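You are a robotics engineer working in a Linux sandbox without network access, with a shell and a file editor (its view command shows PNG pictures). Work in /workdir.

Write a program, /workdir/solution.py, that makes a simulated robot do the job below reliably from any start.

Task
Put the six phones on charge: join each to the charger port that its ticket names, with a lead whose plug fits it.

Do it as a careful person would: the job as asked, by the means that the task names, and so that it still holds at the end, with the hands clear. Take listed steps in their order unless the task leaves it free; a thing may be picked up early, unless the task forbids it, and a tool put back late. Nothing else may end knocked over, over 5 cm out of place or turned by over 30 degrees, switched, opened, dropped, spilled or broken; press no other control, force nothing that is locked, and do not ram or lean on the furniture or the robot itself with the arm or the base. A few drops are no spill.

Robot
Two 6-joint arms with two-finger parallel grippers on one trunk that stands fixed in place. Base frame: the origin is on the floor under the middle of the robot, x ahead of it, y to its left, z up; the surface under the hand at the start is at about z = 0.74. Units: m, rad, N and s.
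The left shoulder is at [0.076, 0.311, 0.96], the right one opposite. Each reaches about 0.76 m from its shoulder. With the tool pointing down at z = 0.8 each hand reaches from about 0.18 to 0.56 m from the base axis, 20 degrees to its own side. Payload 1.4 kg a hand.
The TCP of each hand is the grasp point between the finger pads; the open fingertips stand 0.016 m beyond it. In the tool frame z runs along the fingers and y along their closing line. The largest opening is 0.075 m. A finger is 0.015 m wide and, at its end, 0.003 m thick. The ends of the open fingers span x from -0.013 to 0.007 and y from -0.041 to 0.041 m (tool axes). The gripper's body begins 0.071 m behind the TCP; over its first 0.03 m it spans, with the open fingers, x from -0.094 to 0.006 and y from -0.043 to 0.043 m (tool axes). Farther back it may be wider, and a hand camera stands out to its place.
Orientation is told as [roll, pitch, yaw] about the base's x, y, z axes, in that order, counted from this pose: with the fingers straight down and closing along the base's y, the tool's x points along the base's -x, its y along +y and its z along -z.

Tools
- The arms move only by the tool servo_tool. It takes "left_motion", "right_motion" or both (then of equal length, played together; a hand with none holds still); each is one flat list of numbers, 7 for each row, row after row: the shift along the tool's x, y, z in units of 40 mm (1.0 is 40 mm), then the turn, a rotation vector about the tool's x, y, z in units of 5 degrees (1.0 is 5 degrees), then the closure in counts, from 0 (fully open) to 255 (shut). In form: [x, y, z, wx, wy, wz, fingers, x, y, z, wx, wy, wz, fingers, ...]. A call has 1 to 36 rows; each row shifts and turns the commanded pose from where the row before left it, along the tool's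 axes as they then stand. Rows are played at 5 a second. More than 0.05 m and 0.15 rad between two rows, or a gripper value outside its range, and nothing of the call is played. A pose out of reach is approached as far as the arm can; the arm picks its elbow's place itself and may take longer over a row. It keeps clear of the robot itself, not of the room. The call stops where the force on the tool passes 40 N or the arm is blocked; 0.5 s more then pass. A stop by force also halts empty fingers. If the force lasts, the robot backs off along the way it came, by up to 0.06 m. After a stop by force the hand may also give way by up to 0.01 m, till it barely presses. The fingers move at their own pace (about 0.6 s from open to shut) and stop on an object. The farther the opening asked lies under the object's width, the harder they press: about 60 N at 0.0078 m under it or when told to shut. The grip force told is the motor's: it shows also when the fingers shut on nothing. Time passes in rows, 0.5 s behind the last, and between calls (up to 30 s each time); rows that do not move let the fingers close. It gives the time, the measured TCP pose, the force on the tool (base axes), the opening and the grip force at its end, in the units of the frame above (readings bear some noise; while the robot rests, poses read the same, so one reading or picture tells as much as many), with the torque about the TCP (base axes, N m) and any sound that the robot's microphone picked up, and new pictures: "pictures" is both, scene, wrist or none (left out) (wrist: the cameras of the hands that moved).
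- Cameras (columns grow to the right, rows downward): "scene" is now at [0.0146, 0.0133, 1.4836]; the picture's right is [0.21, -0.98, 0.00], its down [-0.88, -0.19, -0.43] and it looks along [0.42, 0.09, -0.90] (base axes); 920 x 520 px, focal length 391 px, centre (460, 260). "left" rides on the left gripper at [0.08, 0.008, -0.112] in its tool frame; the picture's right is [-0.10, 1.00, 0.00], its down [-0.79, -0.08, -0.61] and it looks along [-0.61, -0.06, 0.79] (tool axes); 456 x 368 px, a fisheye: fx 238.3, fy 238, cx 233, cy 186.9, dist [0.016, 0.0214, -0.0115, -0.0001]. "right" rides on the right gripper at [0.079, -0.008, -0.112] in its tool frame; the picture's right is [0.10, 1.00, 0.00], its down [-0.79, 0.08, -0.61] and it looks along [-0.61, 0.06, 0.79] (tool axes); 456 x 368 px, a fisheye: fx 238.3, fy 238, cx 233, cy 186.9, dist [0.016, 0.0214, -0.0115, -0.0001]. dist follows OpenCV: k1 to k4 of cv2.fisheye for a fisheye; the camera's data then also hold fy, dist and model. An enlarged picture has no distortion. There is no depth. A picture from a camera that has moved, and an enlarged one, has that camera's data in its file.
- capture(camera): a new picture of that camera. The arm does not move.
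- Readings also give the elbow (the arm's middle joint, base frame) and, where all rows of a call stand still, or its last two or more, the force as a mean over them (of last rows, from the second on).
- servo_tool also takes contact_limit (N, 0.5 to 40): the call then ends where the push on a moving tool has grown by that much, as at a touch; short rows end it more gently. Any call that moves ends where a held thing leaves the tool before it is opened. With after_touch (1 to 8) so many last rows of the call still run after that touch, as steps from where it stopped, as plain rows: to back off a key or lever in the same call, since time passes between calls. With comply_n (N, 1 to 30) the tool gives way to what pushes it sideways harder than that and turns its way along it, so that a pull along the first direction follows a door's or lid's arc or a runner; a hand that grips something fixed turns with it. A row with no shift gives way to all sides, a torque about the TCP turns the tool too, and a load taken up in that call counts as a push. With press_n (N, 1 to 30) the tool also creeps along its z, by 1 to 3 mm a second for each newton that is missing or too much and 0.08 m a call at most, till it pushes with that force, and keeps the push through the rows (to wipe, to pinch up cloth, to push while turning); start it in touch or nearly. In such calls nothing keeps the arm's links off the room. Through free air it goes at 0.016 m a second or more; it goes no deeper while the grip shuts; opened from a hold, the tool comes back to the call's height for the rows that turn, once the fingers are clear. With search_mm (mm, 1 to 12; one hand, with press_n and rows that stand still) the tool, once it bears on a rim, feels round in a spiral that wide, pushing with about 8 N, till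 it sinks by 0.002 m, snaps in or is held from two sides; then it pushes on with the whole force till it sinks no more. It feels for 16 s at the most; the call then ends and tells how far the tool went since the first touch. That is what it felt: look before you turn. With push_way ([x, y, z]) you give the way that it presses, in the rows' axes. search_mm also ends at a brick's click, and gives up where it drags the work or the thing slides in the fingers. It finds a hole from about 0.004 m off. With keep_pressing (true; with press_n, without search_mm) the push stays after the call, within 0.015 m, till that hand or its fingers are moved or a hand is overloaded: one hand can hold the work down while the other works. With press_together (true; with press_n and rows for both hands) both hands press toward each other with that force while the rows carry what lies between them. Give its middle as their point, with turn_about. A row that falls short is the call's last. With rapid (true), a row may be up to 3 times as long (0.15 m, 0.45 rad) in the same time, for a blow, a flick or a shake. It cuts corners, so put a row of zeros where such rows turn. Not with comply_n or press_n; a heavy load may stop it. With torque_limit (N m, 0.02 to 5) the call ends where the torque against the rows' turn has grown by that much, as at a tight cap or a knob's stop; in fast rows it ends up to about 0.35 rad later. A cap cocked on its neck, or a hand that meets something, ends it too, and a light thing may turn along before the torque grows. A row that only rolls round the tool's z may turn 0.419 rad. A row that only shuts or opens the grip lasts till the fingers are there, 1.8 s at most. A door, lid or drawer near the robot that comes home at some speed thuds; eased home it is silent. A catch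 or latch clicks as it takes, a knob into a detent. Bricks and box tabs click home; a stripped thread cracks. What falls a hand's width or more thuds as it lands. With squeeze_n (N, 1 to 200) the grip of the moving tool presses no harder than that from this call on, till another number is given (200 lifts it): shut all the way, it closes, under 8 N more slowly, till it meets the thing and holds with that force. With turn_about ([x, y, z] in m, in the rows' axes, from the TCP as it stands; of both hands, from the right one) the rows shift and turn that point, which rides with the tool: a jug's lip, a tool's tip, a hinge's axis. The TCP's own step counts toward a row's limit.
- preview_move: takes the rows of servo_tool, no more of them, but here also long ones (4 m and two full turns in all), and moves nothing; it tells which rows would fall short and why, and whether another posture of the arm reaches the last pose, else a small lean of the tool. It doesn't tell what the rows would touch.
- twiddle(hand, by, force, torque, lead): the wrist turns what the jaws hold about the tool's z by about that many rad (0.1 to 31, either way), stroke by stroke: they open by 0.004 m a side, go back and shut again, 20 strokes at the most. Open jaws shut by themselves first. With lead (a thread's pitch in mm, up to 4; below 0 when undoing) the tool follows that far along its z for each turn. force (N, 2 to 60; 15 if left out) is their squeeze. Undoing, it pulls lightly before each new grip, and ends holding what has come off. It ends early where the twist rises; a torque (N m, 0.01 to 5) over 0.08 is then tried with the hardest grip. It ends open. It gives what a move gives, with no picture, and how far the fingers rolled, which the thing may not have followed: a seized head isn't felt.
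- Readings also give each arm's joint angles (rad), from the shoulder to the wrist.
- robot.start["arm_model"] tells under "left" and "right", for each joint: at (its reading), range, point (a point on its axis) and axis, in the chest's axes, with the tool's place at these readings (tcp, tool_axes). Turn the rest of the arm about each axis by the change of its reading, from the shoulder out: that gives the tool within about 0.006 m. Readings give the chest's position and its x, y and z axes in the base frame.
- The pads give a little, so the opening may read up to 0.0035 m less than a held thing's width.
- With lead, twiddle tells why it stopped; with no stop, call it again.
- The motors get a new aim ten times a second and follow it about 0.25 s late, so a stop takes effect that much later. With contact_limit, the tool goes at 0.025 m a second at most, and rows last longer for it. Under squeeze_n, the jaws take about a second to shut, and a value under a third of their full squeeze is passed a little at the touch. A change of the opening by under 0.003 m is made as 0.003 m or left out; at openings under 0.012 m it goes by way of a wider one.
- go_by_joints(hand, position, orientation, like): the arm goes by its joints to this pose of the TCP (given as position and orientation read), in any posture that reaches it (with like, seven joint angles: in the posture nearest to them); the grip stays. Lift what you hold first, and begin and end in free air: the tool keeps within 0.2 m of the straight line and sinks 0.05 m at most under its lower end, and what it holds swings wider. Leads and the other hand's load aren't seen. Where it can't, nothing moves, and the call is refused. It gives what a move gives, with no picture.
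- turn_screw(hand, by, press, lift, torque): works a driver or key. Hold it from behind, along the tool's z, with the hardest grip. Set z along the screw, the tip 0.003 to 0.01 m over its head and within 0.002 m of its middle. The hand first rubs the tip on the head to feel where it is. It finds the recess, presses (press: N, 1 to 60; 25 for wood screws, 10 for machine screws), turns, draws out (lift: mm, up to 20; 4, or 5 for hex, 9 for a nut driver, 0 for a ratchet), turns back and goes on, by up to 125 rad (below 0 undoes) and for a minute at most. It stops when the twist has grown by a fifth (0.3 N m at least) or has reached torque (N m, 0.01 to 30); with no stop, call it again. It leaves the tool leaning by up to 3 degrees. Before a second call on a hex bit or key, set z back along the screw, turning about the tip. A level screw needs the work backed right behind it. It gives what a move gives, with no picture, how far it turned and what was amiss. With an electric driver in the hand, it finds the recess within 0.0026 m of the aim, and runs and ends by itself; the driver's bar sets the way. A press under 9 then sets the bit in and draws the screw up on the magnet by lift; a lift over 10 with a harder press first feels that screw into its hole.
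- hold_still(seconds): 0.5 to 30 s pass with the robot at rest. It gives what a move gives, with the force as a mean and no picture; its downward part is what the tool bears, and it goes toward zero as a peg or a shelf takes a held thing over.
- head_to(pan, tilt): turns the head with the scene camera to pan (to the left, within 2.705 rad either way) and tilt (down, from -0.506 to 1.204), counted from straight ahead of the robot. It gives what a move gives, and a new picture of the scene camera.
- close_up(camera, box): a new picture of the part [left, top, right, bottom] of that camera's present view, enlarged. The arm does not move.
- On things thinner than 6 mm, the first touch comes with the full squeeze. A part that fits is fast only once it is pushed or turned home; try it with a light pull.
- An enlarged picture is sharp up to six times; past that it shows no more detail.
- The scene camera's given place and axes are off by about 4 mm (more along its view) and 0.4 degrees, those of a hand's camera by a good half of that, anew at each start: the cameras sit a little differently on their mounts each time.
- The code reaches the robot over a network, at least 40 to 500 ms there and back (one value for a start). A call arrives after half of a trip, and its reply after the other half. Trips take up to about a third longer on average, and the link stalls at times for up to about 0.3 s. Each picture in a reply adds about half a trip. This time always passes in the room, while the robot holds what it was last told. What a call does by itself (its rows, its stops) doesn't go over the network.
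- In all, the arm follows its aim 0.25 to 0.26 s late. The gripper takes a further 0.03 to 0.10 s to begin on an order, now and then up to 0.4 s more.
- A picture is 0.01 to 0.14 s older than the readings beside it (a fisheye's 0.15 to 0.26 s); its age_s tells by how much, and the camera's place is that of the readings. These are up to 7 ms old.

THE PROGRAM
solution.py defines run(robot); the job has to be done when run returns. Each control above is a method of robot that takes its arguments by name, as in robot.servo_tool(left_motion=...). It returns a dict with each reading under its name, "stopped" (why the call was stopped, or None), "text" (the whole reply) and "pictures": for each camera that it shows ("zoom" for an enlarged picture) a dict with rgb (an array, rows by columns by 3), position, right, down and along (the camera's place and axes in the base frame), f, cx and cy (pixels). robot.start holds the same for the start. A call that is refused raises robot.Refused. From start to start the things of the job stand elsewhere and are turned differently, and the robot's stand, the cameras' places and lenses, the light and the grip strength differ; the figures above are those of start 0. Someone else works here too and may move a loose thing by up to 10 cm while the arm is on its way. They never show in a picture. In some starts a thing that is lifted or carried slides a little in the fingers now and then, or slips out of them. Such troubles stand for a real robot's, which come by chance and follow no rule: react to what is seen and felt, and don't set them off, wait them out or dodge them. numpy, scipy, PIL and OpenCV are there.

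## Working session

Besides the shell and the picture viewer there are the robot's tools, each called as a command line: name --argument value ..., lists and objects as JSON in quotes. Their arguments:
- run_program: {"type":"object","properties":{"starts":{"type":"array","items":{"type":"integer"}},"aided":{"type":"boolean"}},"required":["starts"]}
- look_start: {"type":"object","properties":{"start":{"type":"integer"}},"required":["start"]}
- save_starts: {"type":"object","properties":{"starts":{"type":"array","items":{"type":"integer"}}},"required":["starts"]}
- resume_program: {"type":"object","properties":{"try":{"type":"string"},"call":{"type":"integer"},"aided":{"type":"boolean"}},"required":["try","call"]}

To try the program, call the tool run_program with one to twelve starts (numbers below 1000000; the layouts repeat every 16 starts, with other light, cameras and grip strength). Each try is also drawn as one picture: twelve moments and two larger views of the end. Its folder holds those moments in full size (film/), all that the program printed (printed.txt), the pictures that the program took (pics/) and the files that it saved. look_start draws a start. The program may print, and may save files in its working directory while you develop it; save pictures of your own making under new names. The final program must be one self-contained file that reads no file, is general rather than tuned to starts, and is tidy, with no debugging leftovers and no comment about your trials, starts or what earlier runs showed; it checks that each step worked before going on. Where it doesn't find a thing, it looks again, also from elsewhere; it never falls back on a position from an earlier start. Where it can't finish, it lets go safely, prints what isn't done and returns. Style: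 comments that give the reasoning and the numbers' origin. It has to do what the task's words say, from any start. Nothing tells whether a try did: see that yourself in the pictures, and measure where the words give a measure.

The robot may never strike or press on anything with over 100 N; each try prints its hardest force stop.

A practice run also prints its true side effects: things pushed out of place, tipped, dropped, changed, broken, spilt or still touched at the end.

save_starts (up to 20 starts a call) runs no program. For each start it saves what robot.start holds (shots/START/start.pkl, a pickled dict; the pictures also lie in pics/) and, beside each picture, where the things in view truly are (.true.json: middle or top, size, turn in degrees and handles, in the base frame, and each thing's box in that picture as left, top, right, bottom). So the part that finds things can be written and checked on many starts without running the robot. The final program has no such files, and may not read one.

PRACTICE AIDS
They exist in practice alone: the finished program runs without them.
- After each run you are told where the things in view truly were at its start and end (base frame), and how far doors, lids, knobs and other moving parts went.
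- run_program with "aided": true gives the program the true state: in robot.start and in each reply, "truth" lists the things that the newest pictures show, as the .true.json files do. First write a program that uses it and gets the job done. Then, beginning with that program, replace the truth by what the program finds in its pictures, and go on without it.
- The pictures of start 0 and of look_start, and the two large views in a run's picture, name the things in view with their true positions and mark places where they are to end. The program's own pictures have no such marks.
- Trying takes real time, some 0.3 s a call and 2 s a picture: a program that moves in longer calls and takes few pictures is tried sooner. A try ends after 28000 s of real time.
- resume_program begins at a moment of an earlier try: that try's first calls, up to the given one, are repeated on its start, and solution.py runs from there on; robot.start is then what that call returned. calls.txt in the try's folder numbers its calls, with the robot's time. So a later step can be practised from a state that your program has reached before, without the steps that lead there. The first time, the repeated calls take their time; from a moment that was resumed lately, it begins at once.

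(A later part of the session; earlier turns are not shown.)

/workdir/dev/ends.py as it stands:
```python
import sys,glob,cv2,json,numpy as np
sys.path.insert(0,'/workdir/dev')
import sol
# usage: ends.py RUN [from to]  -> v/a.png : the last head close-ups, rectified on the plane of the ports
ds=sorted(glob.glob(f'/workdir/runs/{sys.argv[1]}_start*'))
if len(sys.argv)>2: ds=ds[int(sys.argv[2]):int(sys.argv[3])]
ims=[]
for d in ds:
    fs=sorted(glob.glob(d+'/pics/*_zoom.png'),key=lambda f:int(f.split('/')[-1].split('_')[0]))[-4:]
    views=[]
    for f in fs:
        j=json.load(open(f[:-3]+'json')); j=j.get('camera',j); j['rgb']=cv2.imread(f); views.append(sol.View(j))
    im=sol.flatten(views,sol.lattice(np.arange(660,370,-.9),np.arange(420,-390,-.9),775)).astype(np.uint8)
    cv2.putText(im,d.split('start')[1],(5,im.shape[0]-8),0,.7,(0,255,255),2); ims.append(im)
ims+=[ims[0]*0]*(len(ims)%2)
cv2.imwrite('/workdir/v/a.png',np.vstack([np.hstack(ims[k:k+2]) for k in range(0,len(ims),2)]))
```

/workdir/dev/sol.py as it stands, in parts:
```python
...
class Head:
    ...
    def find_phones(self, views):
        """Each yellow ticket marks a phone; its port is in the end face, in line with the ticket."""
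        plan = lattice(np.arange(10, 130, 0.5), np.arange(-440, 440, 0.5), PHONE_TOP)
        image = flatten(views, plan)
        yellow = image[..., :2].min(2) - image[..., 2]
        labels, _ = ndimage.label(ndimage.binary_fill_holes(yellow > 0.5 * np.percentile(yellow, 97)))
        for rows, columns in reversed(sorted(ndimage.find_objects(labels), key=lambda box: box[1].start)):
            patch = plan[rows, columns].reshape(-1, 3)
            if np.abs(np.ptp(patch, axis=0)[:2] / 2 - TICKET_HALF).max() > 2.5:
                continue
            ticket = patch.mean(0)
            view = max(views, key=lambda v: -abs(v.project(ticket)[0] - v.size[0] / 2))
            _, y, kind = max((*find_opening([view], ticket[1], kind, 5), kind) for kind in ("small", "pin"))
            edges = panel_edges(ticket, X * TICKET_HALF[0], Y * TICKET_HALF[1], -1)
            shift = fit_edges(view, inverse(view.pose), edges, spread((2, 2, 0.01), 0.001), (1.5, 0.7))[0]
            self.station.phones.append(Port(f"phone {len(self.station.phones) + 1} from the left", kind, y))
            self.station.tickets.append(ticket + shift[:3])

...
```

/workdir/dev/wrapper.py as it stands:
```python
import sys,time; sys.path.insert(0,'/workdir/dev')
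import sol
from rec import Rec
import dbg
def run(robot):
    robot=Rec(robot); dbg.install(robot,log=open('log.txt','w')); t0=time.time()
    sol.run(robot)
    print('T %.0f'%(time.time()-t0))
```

resume_program --try "065_start345" --call 675

```text
start 345: the program ran to its end; ended at 1013 s after 15 calls; force stops 0; side effects: none; picture: runs/076_start345/film.png
truly, at the start (base frame, m): white lead middle [0.313, -0.098, 0.743]; white wide plug middle [0.433, -0.012, 0.744], turned -61.0 degrees; white small plug middle [0.448, -0.06, 0.744], turned -63.0 degrees; black lead middle [0.365, 0.314, 0.742]; black wide plug middle [0.492, 0.289, 0.744], turned -89.0 degrees; black pin plug middle [0.498, 0.247, 0.744], turned -89.0 degrees; yellow lead middle [0.369, -0.37, 0.742]; yellow wide plug middle [0.486, -0.287, 0.744], turned -63.0 degrees; yellow small plug middle [0.505, -0.325, 0.744], turned -63.0 degrees; teal lead middle [0.301, 0.261, 0.742]; teal wide plug middle [0.443, 0.248, 0.744], turned -104.0 degrees; teal small plug middle [0.434, 0.207, 0.744], turned -104.0 degrees; pink lead middle [0.345, 0.031, 0.742]; pink wide plug middle [0.454, 0.122, 0.744], turned -59.0 degrees; pink small plug middle [0.478, 0.087, 0.744], turned -59.0 degrees; brown lead middle [0.339, -0.085, 0.743]
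truly, at the end (base frame, m): white lead middle [0.426, -0.055, 0.763]; white wide plug middle [0.531, 0.105, 0.772], turned -90.0 degrees; white small plug middle [0.531, -0.146, 0.772], turned -88.0 degrees; black lead middle [0.443, 0.138, 0.756]; black wide plug middle [0.53, 0.003, 0.772], turned -90.0 degrees; black pin plug middle [0.535, 0.271, 0.772], turned -90.0 degrees; yellow lead middle [0.416, -0.145, 0.764]; yellow wide plug middle [0.53, -0.031, 0.772], turned -89.0 degrees; yellow small plug middle [0.531, -0.234, 0.772], turned -90.0 degrees; teal lead middle [0.43, 0.209, 0.753]; teal wide plug middle [0.53, 0.071, 0.772], turned -90.0 degrees; teal small plug middle [0.532, 0.36, 0.772], turned -89.0 degrees; pink lead middle [0.421, 0.064, 0.751]; pink wide plug middle [0.53, -0.065, 0.772], turned -90.0 degrees; pink small plug middle [0.531, 0.186, 0.771], turned -90.0 degrees; brown lead middle [0.443, -0.137, 0.767]
```

```bash
cd /workdir; sed -n '/regrip/,$p' runs/076_start345/log.txt | grep -v ' at ' | cut -c1-150 | head -20; python3 dev/final.py solution.py; awk 'length>120' solution.py | wc -l; cat src/h_order.py
```

```text
[675] NOTE regrip
[679] grip 7.1000000000000005 57.8
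[680] heard snap
[680] pushed 21.0 0 [15.96  0.15  1.46]
[680] RESULT black pin plug rock 0 [15.96  0.15  1.46] True
[690] DONE 12
1987 lines
0


# ---------------------------------------------------------------- the order of the steps

LEG = 235.0  # a lead between two ports forms a V with legs of this length, from 40 mm before each port
LOOP = 60.0  # and they are shorter by this much where its ends have changed sides, which throws a loop


def leg(port, bend_y, length):
    """Points about 1 mm apart along a cord that hangs from a port and runs to a bend on the mat."""
    out, aside = port.place - 40 * X, bend_y - port.place[1]
    bend = out + (-np.sqrt(max(length ** 2 - aside ** 2, 0)), aside, 0)
    return np.vstack([np.linspace(port.place, out, 40), np.linspace(out, bend, int(length))])


def cover(points, plug):
    """How much cords, given by a point for each mm, are in the way at a plug: 1 for one that
    lies across it, and more for one that lies along it, as the fingers cannot get past that."""
    x, y, _ = (carry(inverse(plug.footing()), points)).T
    return np.exp(-((x - 4) / 40) ** 2 - (y / 25) ** 2).sum() / 44


def crept(plug, mate, port):
    """A plug as it will lie once its lead's other plug is in a port. Carried across their cord, that one
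    throws a loop, which pushes the plug forward by up to 30 mm and turns it by up to 65 degrees."""
    (_, side, _), (ahead, across, _) = carry(inverse(plug.footing()), [mate.middle, port.place])
    share = ramp(ahead, 20, 125) * (side * across < 0)
    pose = swung(plug.pose, plug.middle, turned(Z, np.sign(side) * share * 65 * DEG))
    return Plug(plug.colour, plug.kind, rigid(30 * share * plug.pose[:3, 0]) @ pose)


def nearness(plug):
    """From 0 to 1, how little room the station leaves at a plug."""
    return ramp(plug.middle[0], -100, -30)


class Order:
    """Weighs all orders of the steps that are left. The ports make the leads cross, so that each
    is laid over others; what counts is that no plug gets buried and the cords don't get plaited.
    The weights are rough counts of the extra steps that each kind of trouble takes to clear."""

    def __init__(self, table, leads, looped, plugs):
        self.table, self.leads, self.looped, self.plugs = table, leads, looped, plugs
        solids = {port: table.station.plug_in(port) for port in plugs}
        self.above = {port: {other for other in plugs if other is not port
                             and clearance(plug.grasp(), plug.shape.width + SPARE, solids[other]) < 3}
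                      for port, plug in plugs.items()}
        self.mates = {port: mate for port, mate in permutations(plugs, 2) if plugs[port].colour == plugs[mate].colour}
        self.crept = {port: crept(plugs[port], plugs[mate], mate) for port, mate in self.mates.items()}
        self.sweeps = {port: table.sweep(plug, port.place) for port, plug in plugs.items()}
        self.effect, self.least = cache(self.effect), cache(self.least)

    def course(self, colour, loose):
        """Where a lead will lie when all but its loose ends are in. With one end in, the cord
        runs straight back from the port, as far as the other plug lets its bend come along."""
        ends = self.leads[colour]
        if all((port in loose) == (port in self.plugs) for port in ends):
            return self.table.cords[colour]
        if loose:
            (free,), (fast,) = loose, set(ends) - loose
            y = self.plugs[free].middle[1]
            return leg(fast, y + np.clip(fast.place[1] - y, -150, 150), LEG)
        middle = np.mean([port.place[1] for port in ends])
        return np.vstack([leg(port, middle, LEG - LOOP * self.looped[colour]) for port in ends])

    def drag(self, colour, loose, line, swept):
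        """How much a lead's loose plugs are dragged where it lies on a cord that is swept along. 60 mm count 1."""
        carried = swept / 60 * self.table.shows(colour, line) / 2.5  # a cord is 2.5 points wide
        return sum(min(carried @ ramp(np.linalg.norm(line - self.plugs[end].middle, axis=1), 280, 60), 2.5)
                   for end in loose)

    def effect(self, colour, loose, port, plug):
        """How much a lead with these ends loose covers a port's plug, and what else speaks against taking that."""
        points, (line, swept) = self.course(colour, loose), self.sweeps[port]
        if colour == plug.colour:  # the loop of its own cord is shed least easily
            laid_anew = points is not self.table.cords[colour]
            return 0, laid_anew * (12 * cover(points, plug) + 1.4 * nearness(plug))
        harm = self.drag(colour, loose, line, swept)
        if plug is self.plugs[port] and port in self.mates:  # on a long way it takes the lead's other leg along
            way = abs(plug.middle[1] - port.place[1])
            harm += 0.7 * self.drag(colour, loose, self.sweeps[self.mates[port]][0], 60 * ramp(way, 100, 250))
        # Swept against a lead that is fast, the cord hooks round it, and then drags it by its loose end.
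        apart = cdist(line[:, :2], points[:, :2]).min(1, initial=np.inf)
        hooked = min(swept / 60 @ np.exp(-(apart / 12) ** 2) / 11, 2.5)
        return cover(points, plug), harm + (0.3 * hooked, 0.9 * hooked + 0.1, 0)[len(loose)]

    def trouble(self, port, todo):
        """Plugs near the station count most, as there is least room, and none at all under another plug."""
        plug = self.crept[port] if port in self.mates and self.mates[port] not in todo else self.plugs[port]
        effects = [self.effect(colour, todo & set(ends), port, plug) for colour, ends in self.leads.items()]
        covered, harm = np.sum(effects, 0)
        return covered * (1 + covered) / 2 * (1 + nearness(plug)) + harm + 10 * bool(self.above[port] - todo)

    def least(self, todo):
        return min((self.trouble(port, todo) + self.least(todo - {port}) for port in todo), default=0)

    def cost(self, steps):
        return sum(self.trouble(port, frozenset(steps[k:])) for k, port in enumerate(steps))

    def best(self, beginnings):
        """The best order that begins with one of these ports. Of equal ones, that which puts its trouble off."""
        steps, todo = [], frozenset(self.plugs)
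        while todo:
            steps.append(min(todo if steps else beginnings,
                             key=lambda port: 1.01 * self.trouble(port, todo) + self.least(todo - {port})))
            todo -= {steps[-1]}
        return steps
```

```bash
cd /workdir && rm -rf src_077 && cp -r src src_077 && python3 dev/final.py dev/final_077.py && cp dev/sol.py dev/old077.py && cp dev/wrapper.py solution.py
```

```text
1987 lines
```

run_program --starts '[425,430,433,441,446,449,457,462,465,421,422,423]'

```text
start 425: the program ran to its end; ended at 822 s after 545 calls; force stops 0; side effects: none; picture: runs/077_start425/film.png
truly, at the start (base frame, m): white lead middle [0.313, -0.098, 0.743]; white wide plug middle [0.433, -0.012, 0.744], turned -61.0 degrees; white small plug middle [0.448, -0.06, 0.744], turned -63.0 degrees; black lead middle [0.365, 0.314, 0.742]; black wide plug middle [0.492, 0.289, 0.744], turned -89.0 degrees; black pin plug middle [0.498, 0.247, 0.744], turned -89.0 degrees; yellow lead middle [0.369, -0.37, 0.742]; yellow wide plug middle [0.486, -0.287, 0.744], turned -63.0 degrees; yellow small plug middle [0.505, -0.325, 0.744], turned -63.0 degrees; teal lead middle [0.301, 0.261, 0.742]; teal wide plug middle [0.443, 0.248, 0.744], turned -104.0 degrees; teal small plug middle [0.434, 0.207, 0.744], turned -104.0 degrees; pink lead middle [0.345, 0.031, 0.742]; pink wide plug middle [0.454, 0.122, 0.744], turned -59.0 degrees; pink small plug middle [0.478, 0.087, 0.744], turned -59.0 degrees; brown lead middle [0.339, -0.085, 0.743]
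truly, at the end (base frame, m): white lead middle [0.417, -0.043, 0.751]; white wide plug middle [0.531, 0.105, 0.772], turned -90.0 degrees; white small plug middle [0.531, -0.146, 0.772], turned -90.0 degrees; black lead middle [0.441, 0.143, 0.754]; black wide plug middle [0.53, 0.003, 0.772], turned -90.0 degrees; black pin plug middle [0.535, 0.272, 0.772], turned -90.0 degrees; yellow lead middle [0.423, -0.14, 0.755]; yellow wide plug middle [0.53, -0.031, 0.772], turned -90.0 degrees; yellow small plug middle [0.531, -0.234, 0.772], turned -91.0 degrees; teal lead middle [0.429, 0.211, 0.753]; teal wide plug middle [0.53, 0.071, 0.772], turned -90.0 degrees; teal small plug middle [0.532, 0.359, 0.772], turned -90.0 degrees; pink lead middle [0.423, 0.061, 0.752]; pink wide plug middle [0.53, -0.065, 0.772], turned -90.0 degrees; pink small plug middle [0.531, 0.185, 0.772], turned -90.0 degrees; brown lead middle [0.433, -0.128, 0.753]
T 663

start 430: the program ran to its end; ended at 1031 s after 640 calls; force stops 0; side effects: none; picture: runs/077_start430/film.png
truly, at the start (base frame, m): white lead middle [0.277, -0.007, 0.742]; white wide plug middle [0.417, 0.018, 0.744], turned -88.0 degrees; white small plug middle [0.42, -0.024, 0.744], turned -88.0 degrees; black lead middle [0.276, 0.271, 0.743]; black wide plug middle [0.409, 0.336, 0.744], turned -76.0 degrees; black pin plug middle [0.415, 0.294, 0.744], turned -70.0 degrees; yellow lead middle [0.328, -0.378, 0.742]; yellow wide plug middle [0.428, -0.276, 0.744], turned -53.0 degrees; yellow small plug middle [0.454, -0.309, 0.744], turned -53.0 degrees; teal lead middle [0.31, 0.264, 0.743]; teal wide plug middle [0.435, 0.197, 0.744], turned -123.0 degrees; teal small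 plug middle [0.411, 0.162, 0.744], turned -128.0 degrees; pink lead middle [0.361, 0.067, 0.742]; pink wide plug middle [0.5, 0.038, 0.744], turned -110.0 degrees; pink small plug middle [0.486, -0.002, 0.744], turned -110.0 degrees; brown lead middle [0.312, -0.179, 0.742]
truly, at the end (base frame, m): white lead middle [0.405, -0.021, 0.751]; white wide plug middle [0.531, 0.105, 0.772], turned -90.0 degrees; white small plug middle [0.531, -0.146, 0.772], turned -90.0 degrees; black lead middle [0.459, 0.137, 0.766]; black wide plug middle [0.53, 0.003, 0.772], turned -91.0 degrees; black pin plug middle [0.535, 0.272, 0.772], turned -91.0 degrees; yellow lead middle [0.399, -0.13, 0.753]; yellow wide plug middle [0.53, -0.031, 0.772], turned -90.0 degrees; yellow small plug middle [0.532, -0.234, 0.772], turned -90.0 degrees; teal lead middle [0.466, 0.193, 0.765]; teal wide plug middle [0.531, 0.071, 0.772], turned -90.0 degrees; teal small plug middle [0.532, 0.359, 0.772], turned -89.0 degrees; pink lead middle [0.423, 0.064, 0.751]; pink wide plug middle [0.53, -0.065, 0.772], turned -92.0 degrees; pink small plug middle [0.532, 0.186, 0.772], turned -90.0 degrees; brown lead middle [0.431, -0.141, 0.753]
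T 803

start 433: the program ran to its end; ended at 915 s after 682 calls; force stops 1, the hardest at 40 N; side effects: none; picture: runs/077_start433/film.png
truly, at the start (base frame, m): white lead middle [0.309, 0.044, 0.742]; white wide plug middle [0.45, 0.021, 0.744], turned -108.0 degrees; white small plug middle [0.438, -0.019, 0.744], turned -108.0 degrees; black lead middle [0.308, 0.218, 0.742]; black wide plug middle [0.422, 0.305, 0.745], turned -64.0 degrees; black pin plug middle [0.446, 0.27, 0.744], turned -62.0 degrees; yellow lead middle [0.32, -0.236, 0.743]; yellow wide plug middle [0.461, -0.241, 0.744], turned -98.0 degrees; yellow small plug middle [0.458, -0.283, 0.744], turned -100.0 degrees; teal lead middle [0.297, 0.246, 0.743]; teal wide plug middle [0.438, 0.21, 0.745], turned -115.0 degrees; teal small plug middle [0.417, 0.169, 0.744], turned -111.0 degrees; pink lead middle [0.365, 0.107, 0.743]; pink wide plug middle [0.494, 0.176, 0.744], turned -94.0 degrees; pink small plug middle [0.492, 0.134, 0.744], turned -94.0 degrees; brown lead middle [0.295, -0.193, 0.742]
truly, at the end (base frame, m): white lead middle [0.406, -0.023, 0.751]; white wide plug middle [0.531, 0.105, 0.772], turned -90.0 degrees; white small plug middle [0.531, -0.146, 0.772], turned -90.0 degrees; black lead middle [0.413, 0.14, 0.76]; black wide plug middle [0.531, 0.003, 0.772], turned -90.0 degrees; black pin plug middle [0.535, 0.271, 0.772], turned 90.0 degrees; yellow lead middle [0.404, -0.136, 0.752]; yellow wide plug middle [0.531, -0.031, 0.772], turned -90.0 degrees; yellow small plug middle [0.531, -0.234, 0.772], turned -90.0 degrees; teal lead middle [0.421, 0.218, 0.76]; teal wide plug middle [0.53, 0.071, 0.772], turned -90.0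 degrees; teal small plug middle [0.531, 0.359, 0.772], turned -87.0 degrees; pink lead middle [0.426, 0.056, 0.753]; pink wide plug middle [0.53, -0.065, 0.772], turned -91.0 degrees; pink small plug middle [0.531, 0.186, 0.772], turned -90.0 degrees; brown lead middle [0.429, -0.141, 0.757]
T 769

start 441: the program ran to its end; ended at 905 s after 555 calls; force stops 0; side effects: none; picture: runs/077_start441/film.png
truly, at the start (base frame, m): white lead middle [0.313, -0.098, 0.743]; white wide plug middle [0.433, -0.012, 0.744], turned -61.0 degrees; white small plug middle [0.448, -0.06, 0.744], turned -63.0 degrees; black lead middle [0.365, 0.314, 0.742]; black wide plug middle [0.492, 0.289, 0.744], turned -89.0 degrees; black pin plug middle [0.498, 0.247, 0.744], turned -89.0 degrees; yellow lead middle [0.369, -0.37, 0.742]; yellow wide plug middle [0.486, -0.287, 0.744], turned -63.0 degrees; yellow small plug middle [0.505, -0.325, 0.744], turned -63.0 degrees; teal lead middle [0.301, 0.261, 0.742]; teal wide plug middle [0.443, 0.248, 0.744], turned -104.0 degrees; teal small plug middle [0.434, 0.207, 0.744], turned -104.0 degrees; pink lead middle [0.345, 0.031, 0.742]; pink wide plug middle [0.454, 0.122, 0.744], turned -59.0 degrees; pink small plug middle [0.478, 0.087, 0.744], turned -59.0 degrees; brown lead middle [0.339, -0.085, 0.743]
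truly, at the end (base frame, m): white lead middle [0.417, -0.045, 0.752]; white wide plug middle [0.531, 0.105, 0.772], turned -90.0 degrees; white small plug middle [0.531, -0.146, 0.772], turned -90.0 degrees; black lead middle [0.443, 0.142, 0.753]; black wide plug middle [0.53, 0.003, 0.772], turned -91.0 degrees; black pin plug middle [0.535, 0.272, 0.772], turned -90.0 degrees; yellow lead middle [0.422, -0.14, 0.755]; yellow wide plug middle [0.53, -0.031, 0.772], turned -89.0 degrees; yellow small plug middle [0.531, -0.234, 0.772], turned -91.0 degrees; teal lead middle [0.431, 0.216, 0.754]; teal wide plug middle [0.531, 0.071, 0.772], turned -90.0 degrees; teal small plug middle [0.531, 0.36, 0.772], turned -90.0 degrees; pink lead middle [0.423, 0.062, 0.752]; pink wide plug middle [0.53, -0.065, 0.772], turned -90.0 degrees; pink small plug middle [0.531, 0.186, 0.772], turned -90.0 degrees; brown lead middle [0.435, -0.129, 0.753]
T 693

start 446: the program ran to its end; ended at 936 s after 636 calls; force stops 0; side effects: none; picture: runs/077_start446/film.png
truly, at the start (base frame, m): white lead middle [0.277, -0.007, 0.742]; white wide plug middle [0.417, 0.018, 0.744], turned -88.0 degrees; white small plug middle [0.42, -0.024, 0.744], turned -88.0 degrees; black lead middle [0.276, 0.271, 0.743]; black wide plug middle [0.409, 0.336, 0.744], turned -76.0 degrees; black pin plug middle [0.415, 0.294, 0.744], turned -70.0 degrees; yellow lead middle [0.328, -0.378, 0.742]; yellow wide plug middle [0.428, -0.276, 0.744], turned -53.0 degrees; yellow small plug middle [0.454, -0.309, 0.744], turned -53.0 degrees; teal lead middle [0.31, 0.264, 0.743]; teal wide plug middle [0.435, 0.197, 0.744], turned -123.0 degrees; teal small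 plug middle [0.411, 0.162, 0.744], turned -128.0 degrees; pink lead middle [0.361, 0.067, 0.742]; pink wide plug middle [0.5, 0.038, 0.744], turned -110.0 degrees; pink small plug middle [0.486, -0.002, 0.744], turned -110.0 degrees; brown lead middle [0.312, -0.179, 0.742]
truly, at the end (base frame, m): white lead middle [0.405, -0.021, 0.752]; white wide plug middle [0.531, 0.105, 0.772], turned -90.0 degrees; white small plug middle [0.531, -0.146, 0.772], turned -90.0 degrees; black lead middle [0.458, 0.135, 0.767]; black wide plug middle [0.53, 0.003, 0.772], turned -91.0 degrees; black pin plug middle [0.535, 0.272, 0.772], turned -91.0 degrees; yellow lead middle [0.399, -0.13, 0.753]; yellow wide plug middle [0.531, -0.031, 0.772], turned -90.0 degrees; yellow small plug middle [0.531, -0.234, 0.772], turned -90.0 degrees; teal lead middle [0.463, 0.194, 0.765]; teal wide plug middle [0.531, 0.071, 0.772], turned -90.0 degrees; teal small plug middle [0.532, 0.359, 0.772], turned -89.0 degrees; pink lead middle [0.424, 0.064, 0.751]; pink wide plug middle [0.53, -0.065, 0.772], turned -91.0 degrees; pink small plug middle [0.532, 0.186, 0.772], turned -90.0 degrees; brown lead middle [0.43, -0.141, 0.753]
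T 760

start 449: the program ran to its end; ended at 797 s after 513 calls; force stops 0; side effects: none; picture: runs/077_start449/film.png
truly, at the start (base frame, m): white lead middle [0.309, 0.044, 0.742]; white wide plug middle [0.45, 0.021, 0.744], turned -108.0 degrees; white small plug middle [0.438, -0.019, 0.744], turned -108.0 degrees; black lead middle [0.308, 0.218, 0.742]; black wide plug middle [0.422, 0.305, 0.745], turned -64.0 degrees; black pin plug middle [0.446, 0.27, 0.744], turned -62.0 degrees; yellow lead middle [0.32, -0.236, 0.743]; yellow wide plug middle [0.461, -0.241, 0.744], turned -98.0 degrees; yellow small plug middle [0.458, -0.283, 0.744], turned -100.0 degrees; teal lead middle [0.297, 0.246, 0.743]; teal wide plug middle [0.438, 0.21, 0.745], turned -115.0 degrees; teal small plug middle [0.417, 0.169, 0.744], turned -111.0 degrees; pink lead middle [0.365, 0.107, 0.743]; pink wide plug middle [0.494, 0.176, 0.744], turned -94.0 degrees; pink small plug middle [0.492, 0.134, 0.744], turned -94.0 degrees; brown lead middle [0.295, -0.193, 0.742]
truly, at the end (base frame, m): white lead middle [0.406, -0.022, 0.751]; white wide plug middle [0.531, 0.105, 0.772], turned -90.0 degrees; white small plug middle [0.531, -0.145, 0.772], turned -90.0 degrees; black lead middle [0.427, 0.134, 0.753]; black wide plug middle [0.53, 0.003, 0.772], turned -90.0 degrees; black pin plug middle [0.535, 0.272, 0.772], turned -90.0 degrees; yellow lead middle [0.403, -0.137, 0.752]; yellow wide plug middle [0.53, -0.031, 0.772], turned -91.0 degrees; yellow small plug middle [0.531, -0.234, 0.772], turned -90.0 degrees; teal lead middle [0.43, 0.218, 0.755]; teal wide plug middle [0.53, 0.071, 0.772], turned -90.0 degrees; teal small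 plug middle [0.532, 0.36, 0.772], turned -90.0 degrees; pink lead middle [0.428, 0.057, 0.753]; pink wide plug middle [0.53, -0.065, 0.772], turned -90.0 degrees; pink small plug middle [0.531, 0.186, 0.772], turned -90.0 degrees; brown lead middle [0.429, -0.141, 0.756]
T 667

start 457: the program ran to its end; ended at 894 s after 588 calls; force stops 0; side effects: none; picture: runs/077_start457/film.png
truly, at the start (base frame, m): white lead middle [0.313, -0.098, 0.743]; white wide plug middle [0.433, -0.012, 0.744], turned -61.0 degrees; white small plug middle [0.448, -0.06, 0.744], turned -63.0 degrees; black lead middle [0.365, 0.314, 0.742]; black wide plug middle [0.492, 0.289, 0.744], turned -89.0 degrees; black pin plug middle [0.498, 0.247, 0.744], turned -89.0 degrees; yellow lead middle [0.369, -0.37, 0.742]; yellow wide plug middle [0.486, -0.287, 0.744], turned -63.0 degrees; yellow small plug middle [0.505, -0.325, 0.744], turned -63.0 degrees; teal lead middle [0.301, 0.261, 0.742]; teal wide plug middle [0.443, 0.248, 0.744], turned -104.0 degrees; teal small plug middle [0.434, 0.207, 0.744], turned -104.0 degrees; pink lead middle [0.345, 0.031, 0.742]; pink wide plug middle [0.454, 0.122, 0.744], turned -59.0 degrees; pink small plug middle [0.478, 0.087, 0.744], turned -59.0 degrees; brown lead middle [0.339, -0.085, 0.743]
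truly, at the end (base frame, m): white lead middle [0.417, -0.039, 0.751]; white wide plug middle [0.53, 0.105, 0.772], turned -90.0 degrees; white small plug middle [0.531, -0.146, 0.772], turned -90.0 degrees; black lead middle [0.441, 0.152, 0.754]; black wide plug middle [0.53, 0.003, 0.772], turned -90.0 degrees; black pin plug middle [0.535, 0.272, 0.772], turned -90.0 degrees; yellow lead middle [0.423, -0.139, 0.755]; yellow wide plug middle [0.531, -0.031, 0.772], turned -90.0 degrees; yellow small plug middle [0.531, -0.234, 0.772], turned -90.0 degrees; teal lead middle [0.429, 0.213, 0.753]; teal wide plug middle [0.531, 0.071, 0.772], turned -90.0 degrees; teal small plug middle [0.531, 0.36, 0.772], turned -89.0 degrees; pink lead middle [0.423, 0.061, 0.752]; pink wide plug middle [0.53, -0.065, 0.772], turned -90.0 degrees; pink small plug middle [0.531, 0.186, 0.771], turned -90.0 degrees; brown lead middle [0.433, -0.13, 0.754]
T 748

start 462: the program ran to its end; ended at 879 s after 566 calls; force stops 0; side effects: none; picture: runs/077_start462/film.png
truly, at the start (base frame, m): white lead middle [0.277, -0.007, 0.742]; white wide plug middle [0.417, 0.018, 0.744], turned -88.0 degrees; white small plug middle [0.42, -0.024, 0.744], turned -88.0 degrees; black lead middle [0.276, 0.271, 0.743]; black wide plug middle [0.409, 0.336, 0.744], turned -76.0 degrees; black pin plug middle [0.415, 0.294, 0.744], turned -70.0 degrees; yellow lead middle [0.328, -0.378, 0.742]; yellow wide plug middle [0.428, -0.276, 0.744], turned -53.0 degrees; yellow small plug middle [0.454, -0.309, 0.744], turned -53.0 degrees; teal lead middle [0.31, 0.264, 0.743]; teal wide plug middle [0.435, 0.197, 0.744], turned -123.0 degrees; teal small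 plug middle [0.411, 0.162, 0.744], turned -128.0 degrees; pink lead middle [0.361, 0.067, 0.742]; pink wide plug middle [0.5, 0.038, 0.744], turned -110.0 degrees; pink small plug middle [0.486, -0.002, 0.744], turned -110.0 degrees; brown lead middle [0.312, -0.179, 0.742]
truly, at the end (base frame, m): white lead middle [0.406, -0.021, 0.751]; white wide plug middle [0.531, 0.105, 0.772], turned -90.0 degrees; white small plug middle [0.531, -0.145, 0.772], turned -90.0 degrees; black lead middle [0.457, 0.138, 0.765]; black wide plug middle [0.53, 0.003, 0.772], turned -91.0 degrees; black pin plug middle [0.535, 0.272, 0.772], turned -91.0 degrees; yellow lead middle [0.399, -0.13, 0.753]; yellow wide plug middle [0.531, -0.031, 0.772], turned -90.0 degrees; yellow small plug middle [0.531, -0.234, 0.771], turned -90.0 degrees; teal lead middle [0.462, 0.193, 0.764]; teal wide plug middle [0.53, 0.071, 0.772], turned -90.0 degrees; teal small plug middle [0.531, 0.359, 0.772], turned -89.0 degrees; pink lead middle [0.422, 0.063, 0.751]; pink wide plug middle [0.53, -0.065, 0.772], turned -91.0 degrees; pink small plug middle [0.531, 0.186, 0.772], turned -90.0 degrees; brown lead middle [0.431, -0.14, 0.753]
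T 698

start 465: the program ran to its end; ended at 838 s after 587 calls; force stops 0; side effects: none; picture: runs/077_start465/film.png
truly, at the start (base frame, m): white lead middle [0.309, 0.044, 0.742]; white wide plug middle [0.45, 0.021, 0.744], turned -108.0 degrees; white small plug middle [0.438, -0.019, 0.744], turned -108.0 degrees; black lead middle [0.308, 0.218, 0.742]; black wide plug middle [0.422, 0.305, 0.745], turned -64.0 degrees; black pin plug middle [0.446, 0.27, 0.744], turned -62.0 degrees; yellow lead middle [0.32, -0.236, 0.743]; yellow wide plug middle [0.461, -0.241, 0.744], turned -98.0 degrees; yellow small plug middle [0.458, -0.283, 0.744], turned -100.0 degrees; teal lead middle [0.297, 0.246, 0.743]; teal wide plug middle [0.438, 0.21, 0.745], turned -115.0 degrees; teal small plug middle [0.417, 0.169, 0.744], turned -111.0 degrees; pink lead middle [0.365, 0.107, 0.743]; pink wide plug middle [0.494, 0.176, 0.744], turned -94.0 degrees; pink small plug middle [0.492, 0.134, 0.744], turned -94.0 degrees; brown lead middle [0.295, -0.193, 0.742]
truly, at the end (base frame, m): white lead middle [0.406, -0.022, 0.75]; white wide plug middle [0.531, 0.105, 0.772], turned -90.0 degrees; white small plug middle [0.531, -0.146, 0.772], turned -90.0 degrees; black lead middle [0.427, 0.138, 0.756]; black wide plug middle [0.531, 0.003, 0.772], turned -90.0 degrees; black pin plug middle [0.535, 0.271, 0.772], turned -90.0 degrees; yellow lead middle [0.404, -0.136, 0.751]; yellow wide plug middle [0.531, -0.031, 0.772], turned -90.0 degrees; yellow small plug middle [0.531, -0.234, 0.772], turned -90.0 degrees; teal lead middle [0.422, 0.216, 0.757]; teal wide plug middle [0.531, 0.071, 0.772], turned -90.0 degrees; teal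 small plug middle [0.531, 0.36, 0.772], turned -90.0 degrees; pink lead middle [0.427, 0.057, 0.752]; pink wide plug middle [0.531, -0.065, 0.772], turned -90.0 degrees; pink small plug middle [0.532, 0.186, 0.772], turned -90.0 degrees; brown lead middle [0.429, -0.141, 0.756]
T 709

start 421: the program ran to its end; ended at 714 s after 513 calls; force stops 0; side effects: none; picture: runs/077_start421/film.png
truly, at the start (base frame, m): white lead middle [0.296, 0.008, 0.742]; white wide plug middle [0.438, 0.022, 0.744], turned -93.0 degrees; white small plug middle [0.437, -0.02, 0.744], turned -93.0 degrees; black lead middle [0.298, 0.276, 0.742]; black wide plug middle [0.416, 0.358, 0.744], turned -65.0 degrees; black pin plug middle [0.438, 0.322, 0.744], turned -63.0 degrees; yellow lead middle [0.318, -0.215, 0.743]; yellow wide plug middle [0.454, -0.248, 0.744], turned -109.0 degrees; yellow small plug middle [0.445, -0.29, 0.744], turned -114.0 degrees; teal lead middle [0.377, 0.253, 0.743]; teal wide plug middle [0.517, 0.234, 0.744], turned -103.0 degrees; teal small plug middle [0.509, 0.193, 0.744], turned -108.0 degrees; pink lead middle [0.333, 0.159, 0.742]; pink wide plug middle [0.474, 0.131, 0.744], turned -110.0 degrees; pink small plug middle [0.46, 0.091, 0.744], turned -110.0 degrees; brown lead middle [0.278, -0.153, 0.742]
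truly, at the end (base frame, m): white lead middle [0.406, -0.019, 0.751]; white wide plug middle [0.531, 0.105, 0.772], turned -90.0 degrees; white small plug middle [0.531, -0.145, 0.772], turned -90.0 degrees; black lead middle [0.429, 0.144, 0.756]; black wide plug middle [0.53, 0.003, 0.772], turned -90.0 degrees; black pin plug middle [0.535, 0.272, 0.772], turned -90.0 degrees; yellow lead middle [0.4, -0.131, 0.752]; yellow wide plug middle [0.53, -0.031, 0.772], turned -90.0 degrees; yellow small plug middle [0.531, -0.234, 0.772], turned -90.0 degrees; teal lead middle [0.455, 0.211, 0.754]; teal wide plug middle [0.531, 0.071, 0.772], turned -90.0 degrees; teal small plug middle [0.532, 0.36, 0.772], turned -90.0 degrees; pink lead middle [0.423, 0.061, 0.754]; pink wide plug middle [0.53, -0.065, 0.772], turned -90.0 degrees; pink small plug middle [0.531, 0.186, 0.772], turned -90.0 degrees; brown lead middle [0.429, -0.138, 0.755]
T 636

start 422: the program ran to its end; ended at 771 s after 545 calls; force stops 0; side effects: none; picture: runs/077_start422/film.png
truly, at the start (base frame, m): white lead middle [0.354, -0.001, 0.743]; white wide plug middle [0.491, -0.037, 0.744], turned -112.0 degrees; white small plug middle [0.478, -0.077, 0.744], turned -113.0 degrees; black lead middle [0.359, 0.327, 0.742]; black wide plug middle [0.495, 0.371, 0.744], turned -80.0 degrees; black pin plug middle [0.507, 0.33, 0.744], turned -80.0 degrees; yellow lead middle [0.278, -0.307, 0.742]; yellow wide plug middle [0.396, -0.226, 0.744], turned -64.0 degrees; yellow small plug middle [0.415, -0.263, 0.744], turned -64.0 degrees; teal lead middle [0.362, 0.175, 0.742]; teal wide plug middle [0.488, 0.185, 0.744], turned -66.0 degrees; teal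 small plug middle [0.506, 0.147, 0.744], turned -67.0 degrees; pink lead middle [0.332, 0.044, 0.743]; pink wide plug middle [0.45, 0.126, 0.744], turned -66.0 degrees; pink small plug middle [0.468, 0.088, 0.744], turned -64.0 degrees; brown lead middle [0.324, -0.142, 0.742]
truly, at the end (base frame, m): white lead middle [0.444, -0.004, 0.753]; white wide plug middle [0.531, 0.105, 0.772], turned -90.0 degrees; white small plug middle [0.531, -0.146, 0.772], turned -90.0 degrees; black lead middle [0.426, 0.142, 0.755]; black wide plug middle [0.53, 0.003, 0.772], turned -90.0 degrees; black pin plug middle [0.535, 0.272, 0.772], turned -90.0 degrees; yellow lead middle [0.399, -0.13, 0.751]; yellow wide plug middle [0.53, -0.031, 0.772], turned -90.0 degrees; yellow small plug middle [0.531, -0.233, 0.771], turned -90.0 degrees; teal lead middle [0.454, 0.221, 0.756]; teal wide plug middle [0.53, 0.071, 0.772], turned -90.0 degrees; teal small plug middle [0.531, 0.361, 0.772], turned -92.0 degrees; pink lead middle [0.454, 0.048, 0.758]; pink wide plug middle [0.53, -0.065, 0.772], turned -90.0 degrees; pink small plug middle [0.531, 0.186, 0.772], turned -91.0 degrees; brown lead middle [0.441, -0.132, 0.757]
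T 715

start 423: the program ran to its end; ended at 726 s after 495 calls; force stops 0; side effects: none; picture: runs/077_start423/film.png
truly, at the start (base frame, m): white lead middle [0.324, 0.064, 0.744]; white wide plug middle [0.455, 0.006, 0.744], turned -122.0 degrees; white small plug middle [0.433, -0.029, 0.744], turned -123.0 degrees; black lead middle [0.297, 0.249, 0.742]; black wide plug middle [0.414, 0.332, 0.744], turned -63.0 degrees; black pin plug middle [0.437, 0.297, 0.744], turned -63.0 degrees; yellow lead middle [0.317, -0.172, 0.743]; yellow wide plug middle [0.458, -0.207, 0.744], turned -112.0 degrees; yellow small plug middle [0.437, -0.247, 0.744], turned -108.0 degrees; teal lead middle [0.367, 0.109, 0.743]; teal wide plug middle [0.487, 0.187, 0.744], turned -67.0 degrees; teal small plug middle [0.505, 0.15, 0.744], turned -67.0 degrees; pink lead middle [0.311, 0.1, 0.745]; pink wide plug middle [0.447, 0.146, 0.744], turned -79.0 degrees; pink small plug middle [0.454, 0.104, 0.744], turned -78.0 degrees; brown lead middle [0.304, -0.196, 0.743]
truly, at the end (base frame, m): white lead middle [0.458, -0.01, 0.758]; white wide plug middle [0.53, 0.105, 0.772], turned -90.0 degrees; white small plug middle [0.531, -0.145, 0.772], turned -90.0 degrees; black lead middle [0.426, 0.137, 0.757]; black wide plug middle [0.53, 0.003, 0.772], turned -90.0 degrees; black pin plug middle [0.534, 0.272, 0.772], turned -90.0 degrees; yellow lead middle [0.4, -0.133, 0.751]; yellow wide plug middle [0.531, -0.031, 0.772], turned -90.0 degrees; yellow small plug middle [0.531, -0.234, 0.772], turned -90.0 degrees; teal lead middle [0.472, 0.172, 0.753]; teal wide plug middle [0.53, 0.071, 0.772], turned -90.0 degrees; teal small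 plug middle [0.531, 0.359, 0.772], turned -89.0 degrees; pink lead middle [0.445, 0.056, 0.758]; pink wide plug middle [0.53, -0.065, 0.772], turned -91.0 degrees; pink small plug middle [0.531, 0.186, 0.771], turned -90.0 degrees; brown lead middle [0.43, -0.143, 0.753]
T 651
```

```bash
cd /workdir && cp dev/final_077.py solution.py; python3 dev/ends.py 077; for d in runs/077_*; do echo "== $d $(grep -c MOVE $d/log.txt) moves, $(tail -n1 $d/log.txt)"; grep -E 'SETBACK|NOTE (regrip|lost|lowered|shove|tow|again)|stopped:.*force|heard.*(pop|thud)|pushed -|reseat' $d/log.txt | grep -v 'tow grip' | cut -c1-130 | sed 's/ from the left//' ; done
```

```text
== runs/077_start421 13 moves, [513] DONE 12
[463] NOTE tow left [-146.  228.] [-80.  -9.] 12 
== runs/077_start422 13 moves, [545] DONE 12
[525] MOVE brown pin plug reseat phone 6 ['right']
== runs/077_start423 12 moves, [495] DONE 12
== runs/077_start425 14 moves, [545] DONE 12
[201] NOTE tow right [-36. -76.] [-39.  23.] 18 
[254] NOTE tow right [-33. -99.] [-41. -19.] 19 
== runs/077_start430 16 moves, [640] DONE 12
[246] SETBACK a cord is caught on the white wide plug
[253] NOTE tow right [-153.   -9.] [-36. -27.] 19 
[529] NOTE tow left [-131.  257.] [-43. -12.] 14 
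== runs/077_start433 19 moves, [682] DONE 12
[428] NOTE tow left [-188.  179.] [-18. -41.] -13 
[458] SETBACK the fingers closed on something else than the black wide plug
[474] NOTE again right (array([-118.,  249.]), 33, 0.87) (array([-104.,  241.]), 30, 0.88)
[483] NOTE again left (array([-118.,  249.]), 33, 0.87) (array([-104.,  241.]), 30, 0.88) (array([-125.,  248.]), 62, 0.74)
[498] SETBACK the fingers closed on something else than the black wide plug
[514] NOTE again right (array([-113.,  240.]), 18, 0.75) (array([-96., 229.]), 23, 0.93)
[523] NOTE again left (array([-113.,  240.]), 18, 0.75) (array([-96., 229.]), 23, 0.93) (array([-40., 221.]), -152, 0.77)
[523] NOTE tow left [-158.  226.] [-43.  68.] 9 
[532] SETBACK the arm was stopped
[548] NOTE again right (array([-111.,  241.]), 18, 0.73) (array([-96., 231.]), 17, 0.95)
[557] NOTE again left (array([-111.,  241.]), 18, 0.73) (array([-96., 231.]), 17, 0.95) (array([-40., 221.]), -152, 0.73)
[572] stopped: stopped in row 1 (left hand): the force on the tool passed its limit at 40 N (the readings are from after the stop)
[572] SETBACK the fingers closed on something else than the black wide plug
[615] NOTE tow left [-120.  216.] [-64.  48.] 14 
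[631] NOTE tow left [-177.  221.] [-54.  59.] 8 
== runs/077_start441 16 moves, [555] DONE 12
[197] NOTE tow right [ -39. -113.] [-73. -32.] 16 
[213] NOTE tow right [-33. -70.] [-45.   6.] 17 
[214] SETBACK out of reach
[221] NOTE tow right [-53. -46.] [-62.  51.] 14 
[430] NOTE tow left [-141.  194.] [-36. -27.] 4 
== runs/077_start446 19 moves, [636] DONE 12
[186] SETBACK a cord is caught on the white wide plug
[193] NOTE tow right [-153.   -6.] [-36. -27.] 19 
[201] SETBACK the fingers did not close on one cord
[225] SETBACK a cord is caught on the white wide plug
[232] NOTE tow right [-168.  -11.] [-42. -15.] 18 
[241] SETBACK the arm was stopped
[248] NOTE tow right [-181.  -17.] [-32. -32.] 17 
[524] NOTE tow left [-131.  257.] [-43. -12.] 14 
== runs/077_start449 13 moves, [513] DONE 12
[423] NOTE tow left [-211.  175.] [ 31. -74.] -10 
== runs/077_start457 16 moves, [588] DONE 12
[205] NOTE tow right [ -37. -113.] [-72. -35.] 16 
[221] NOTE tow right [-34. -62.] [-80.   7.] 15 
[305] pushed -3 3 [-9.09  5.22 -4.73]
[522] NOTE tow left [-165.   84.] [-52.  60.] -13 
[538] NOTE tow left [-47. 186.] [-45.   1.] 19 
== runs/077_start462 15 moves, [566] DONE 12
[182] SETBACK a cord is caught on the white wide plug
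[189] NOTE tow right [-153.   -6.] [-36. -27.] 19 
== runs/077_start465 15 moves, [587] DONE 12
[420] NOTE tow right [-211.  174.] [ -3. -80.] -8 
[436] NOTE tow left [-173.  126.] [-29. -75.] 3 
[471] SETBACK the black wide plug sits badly in the fingers
[571] NOTE regrip
```

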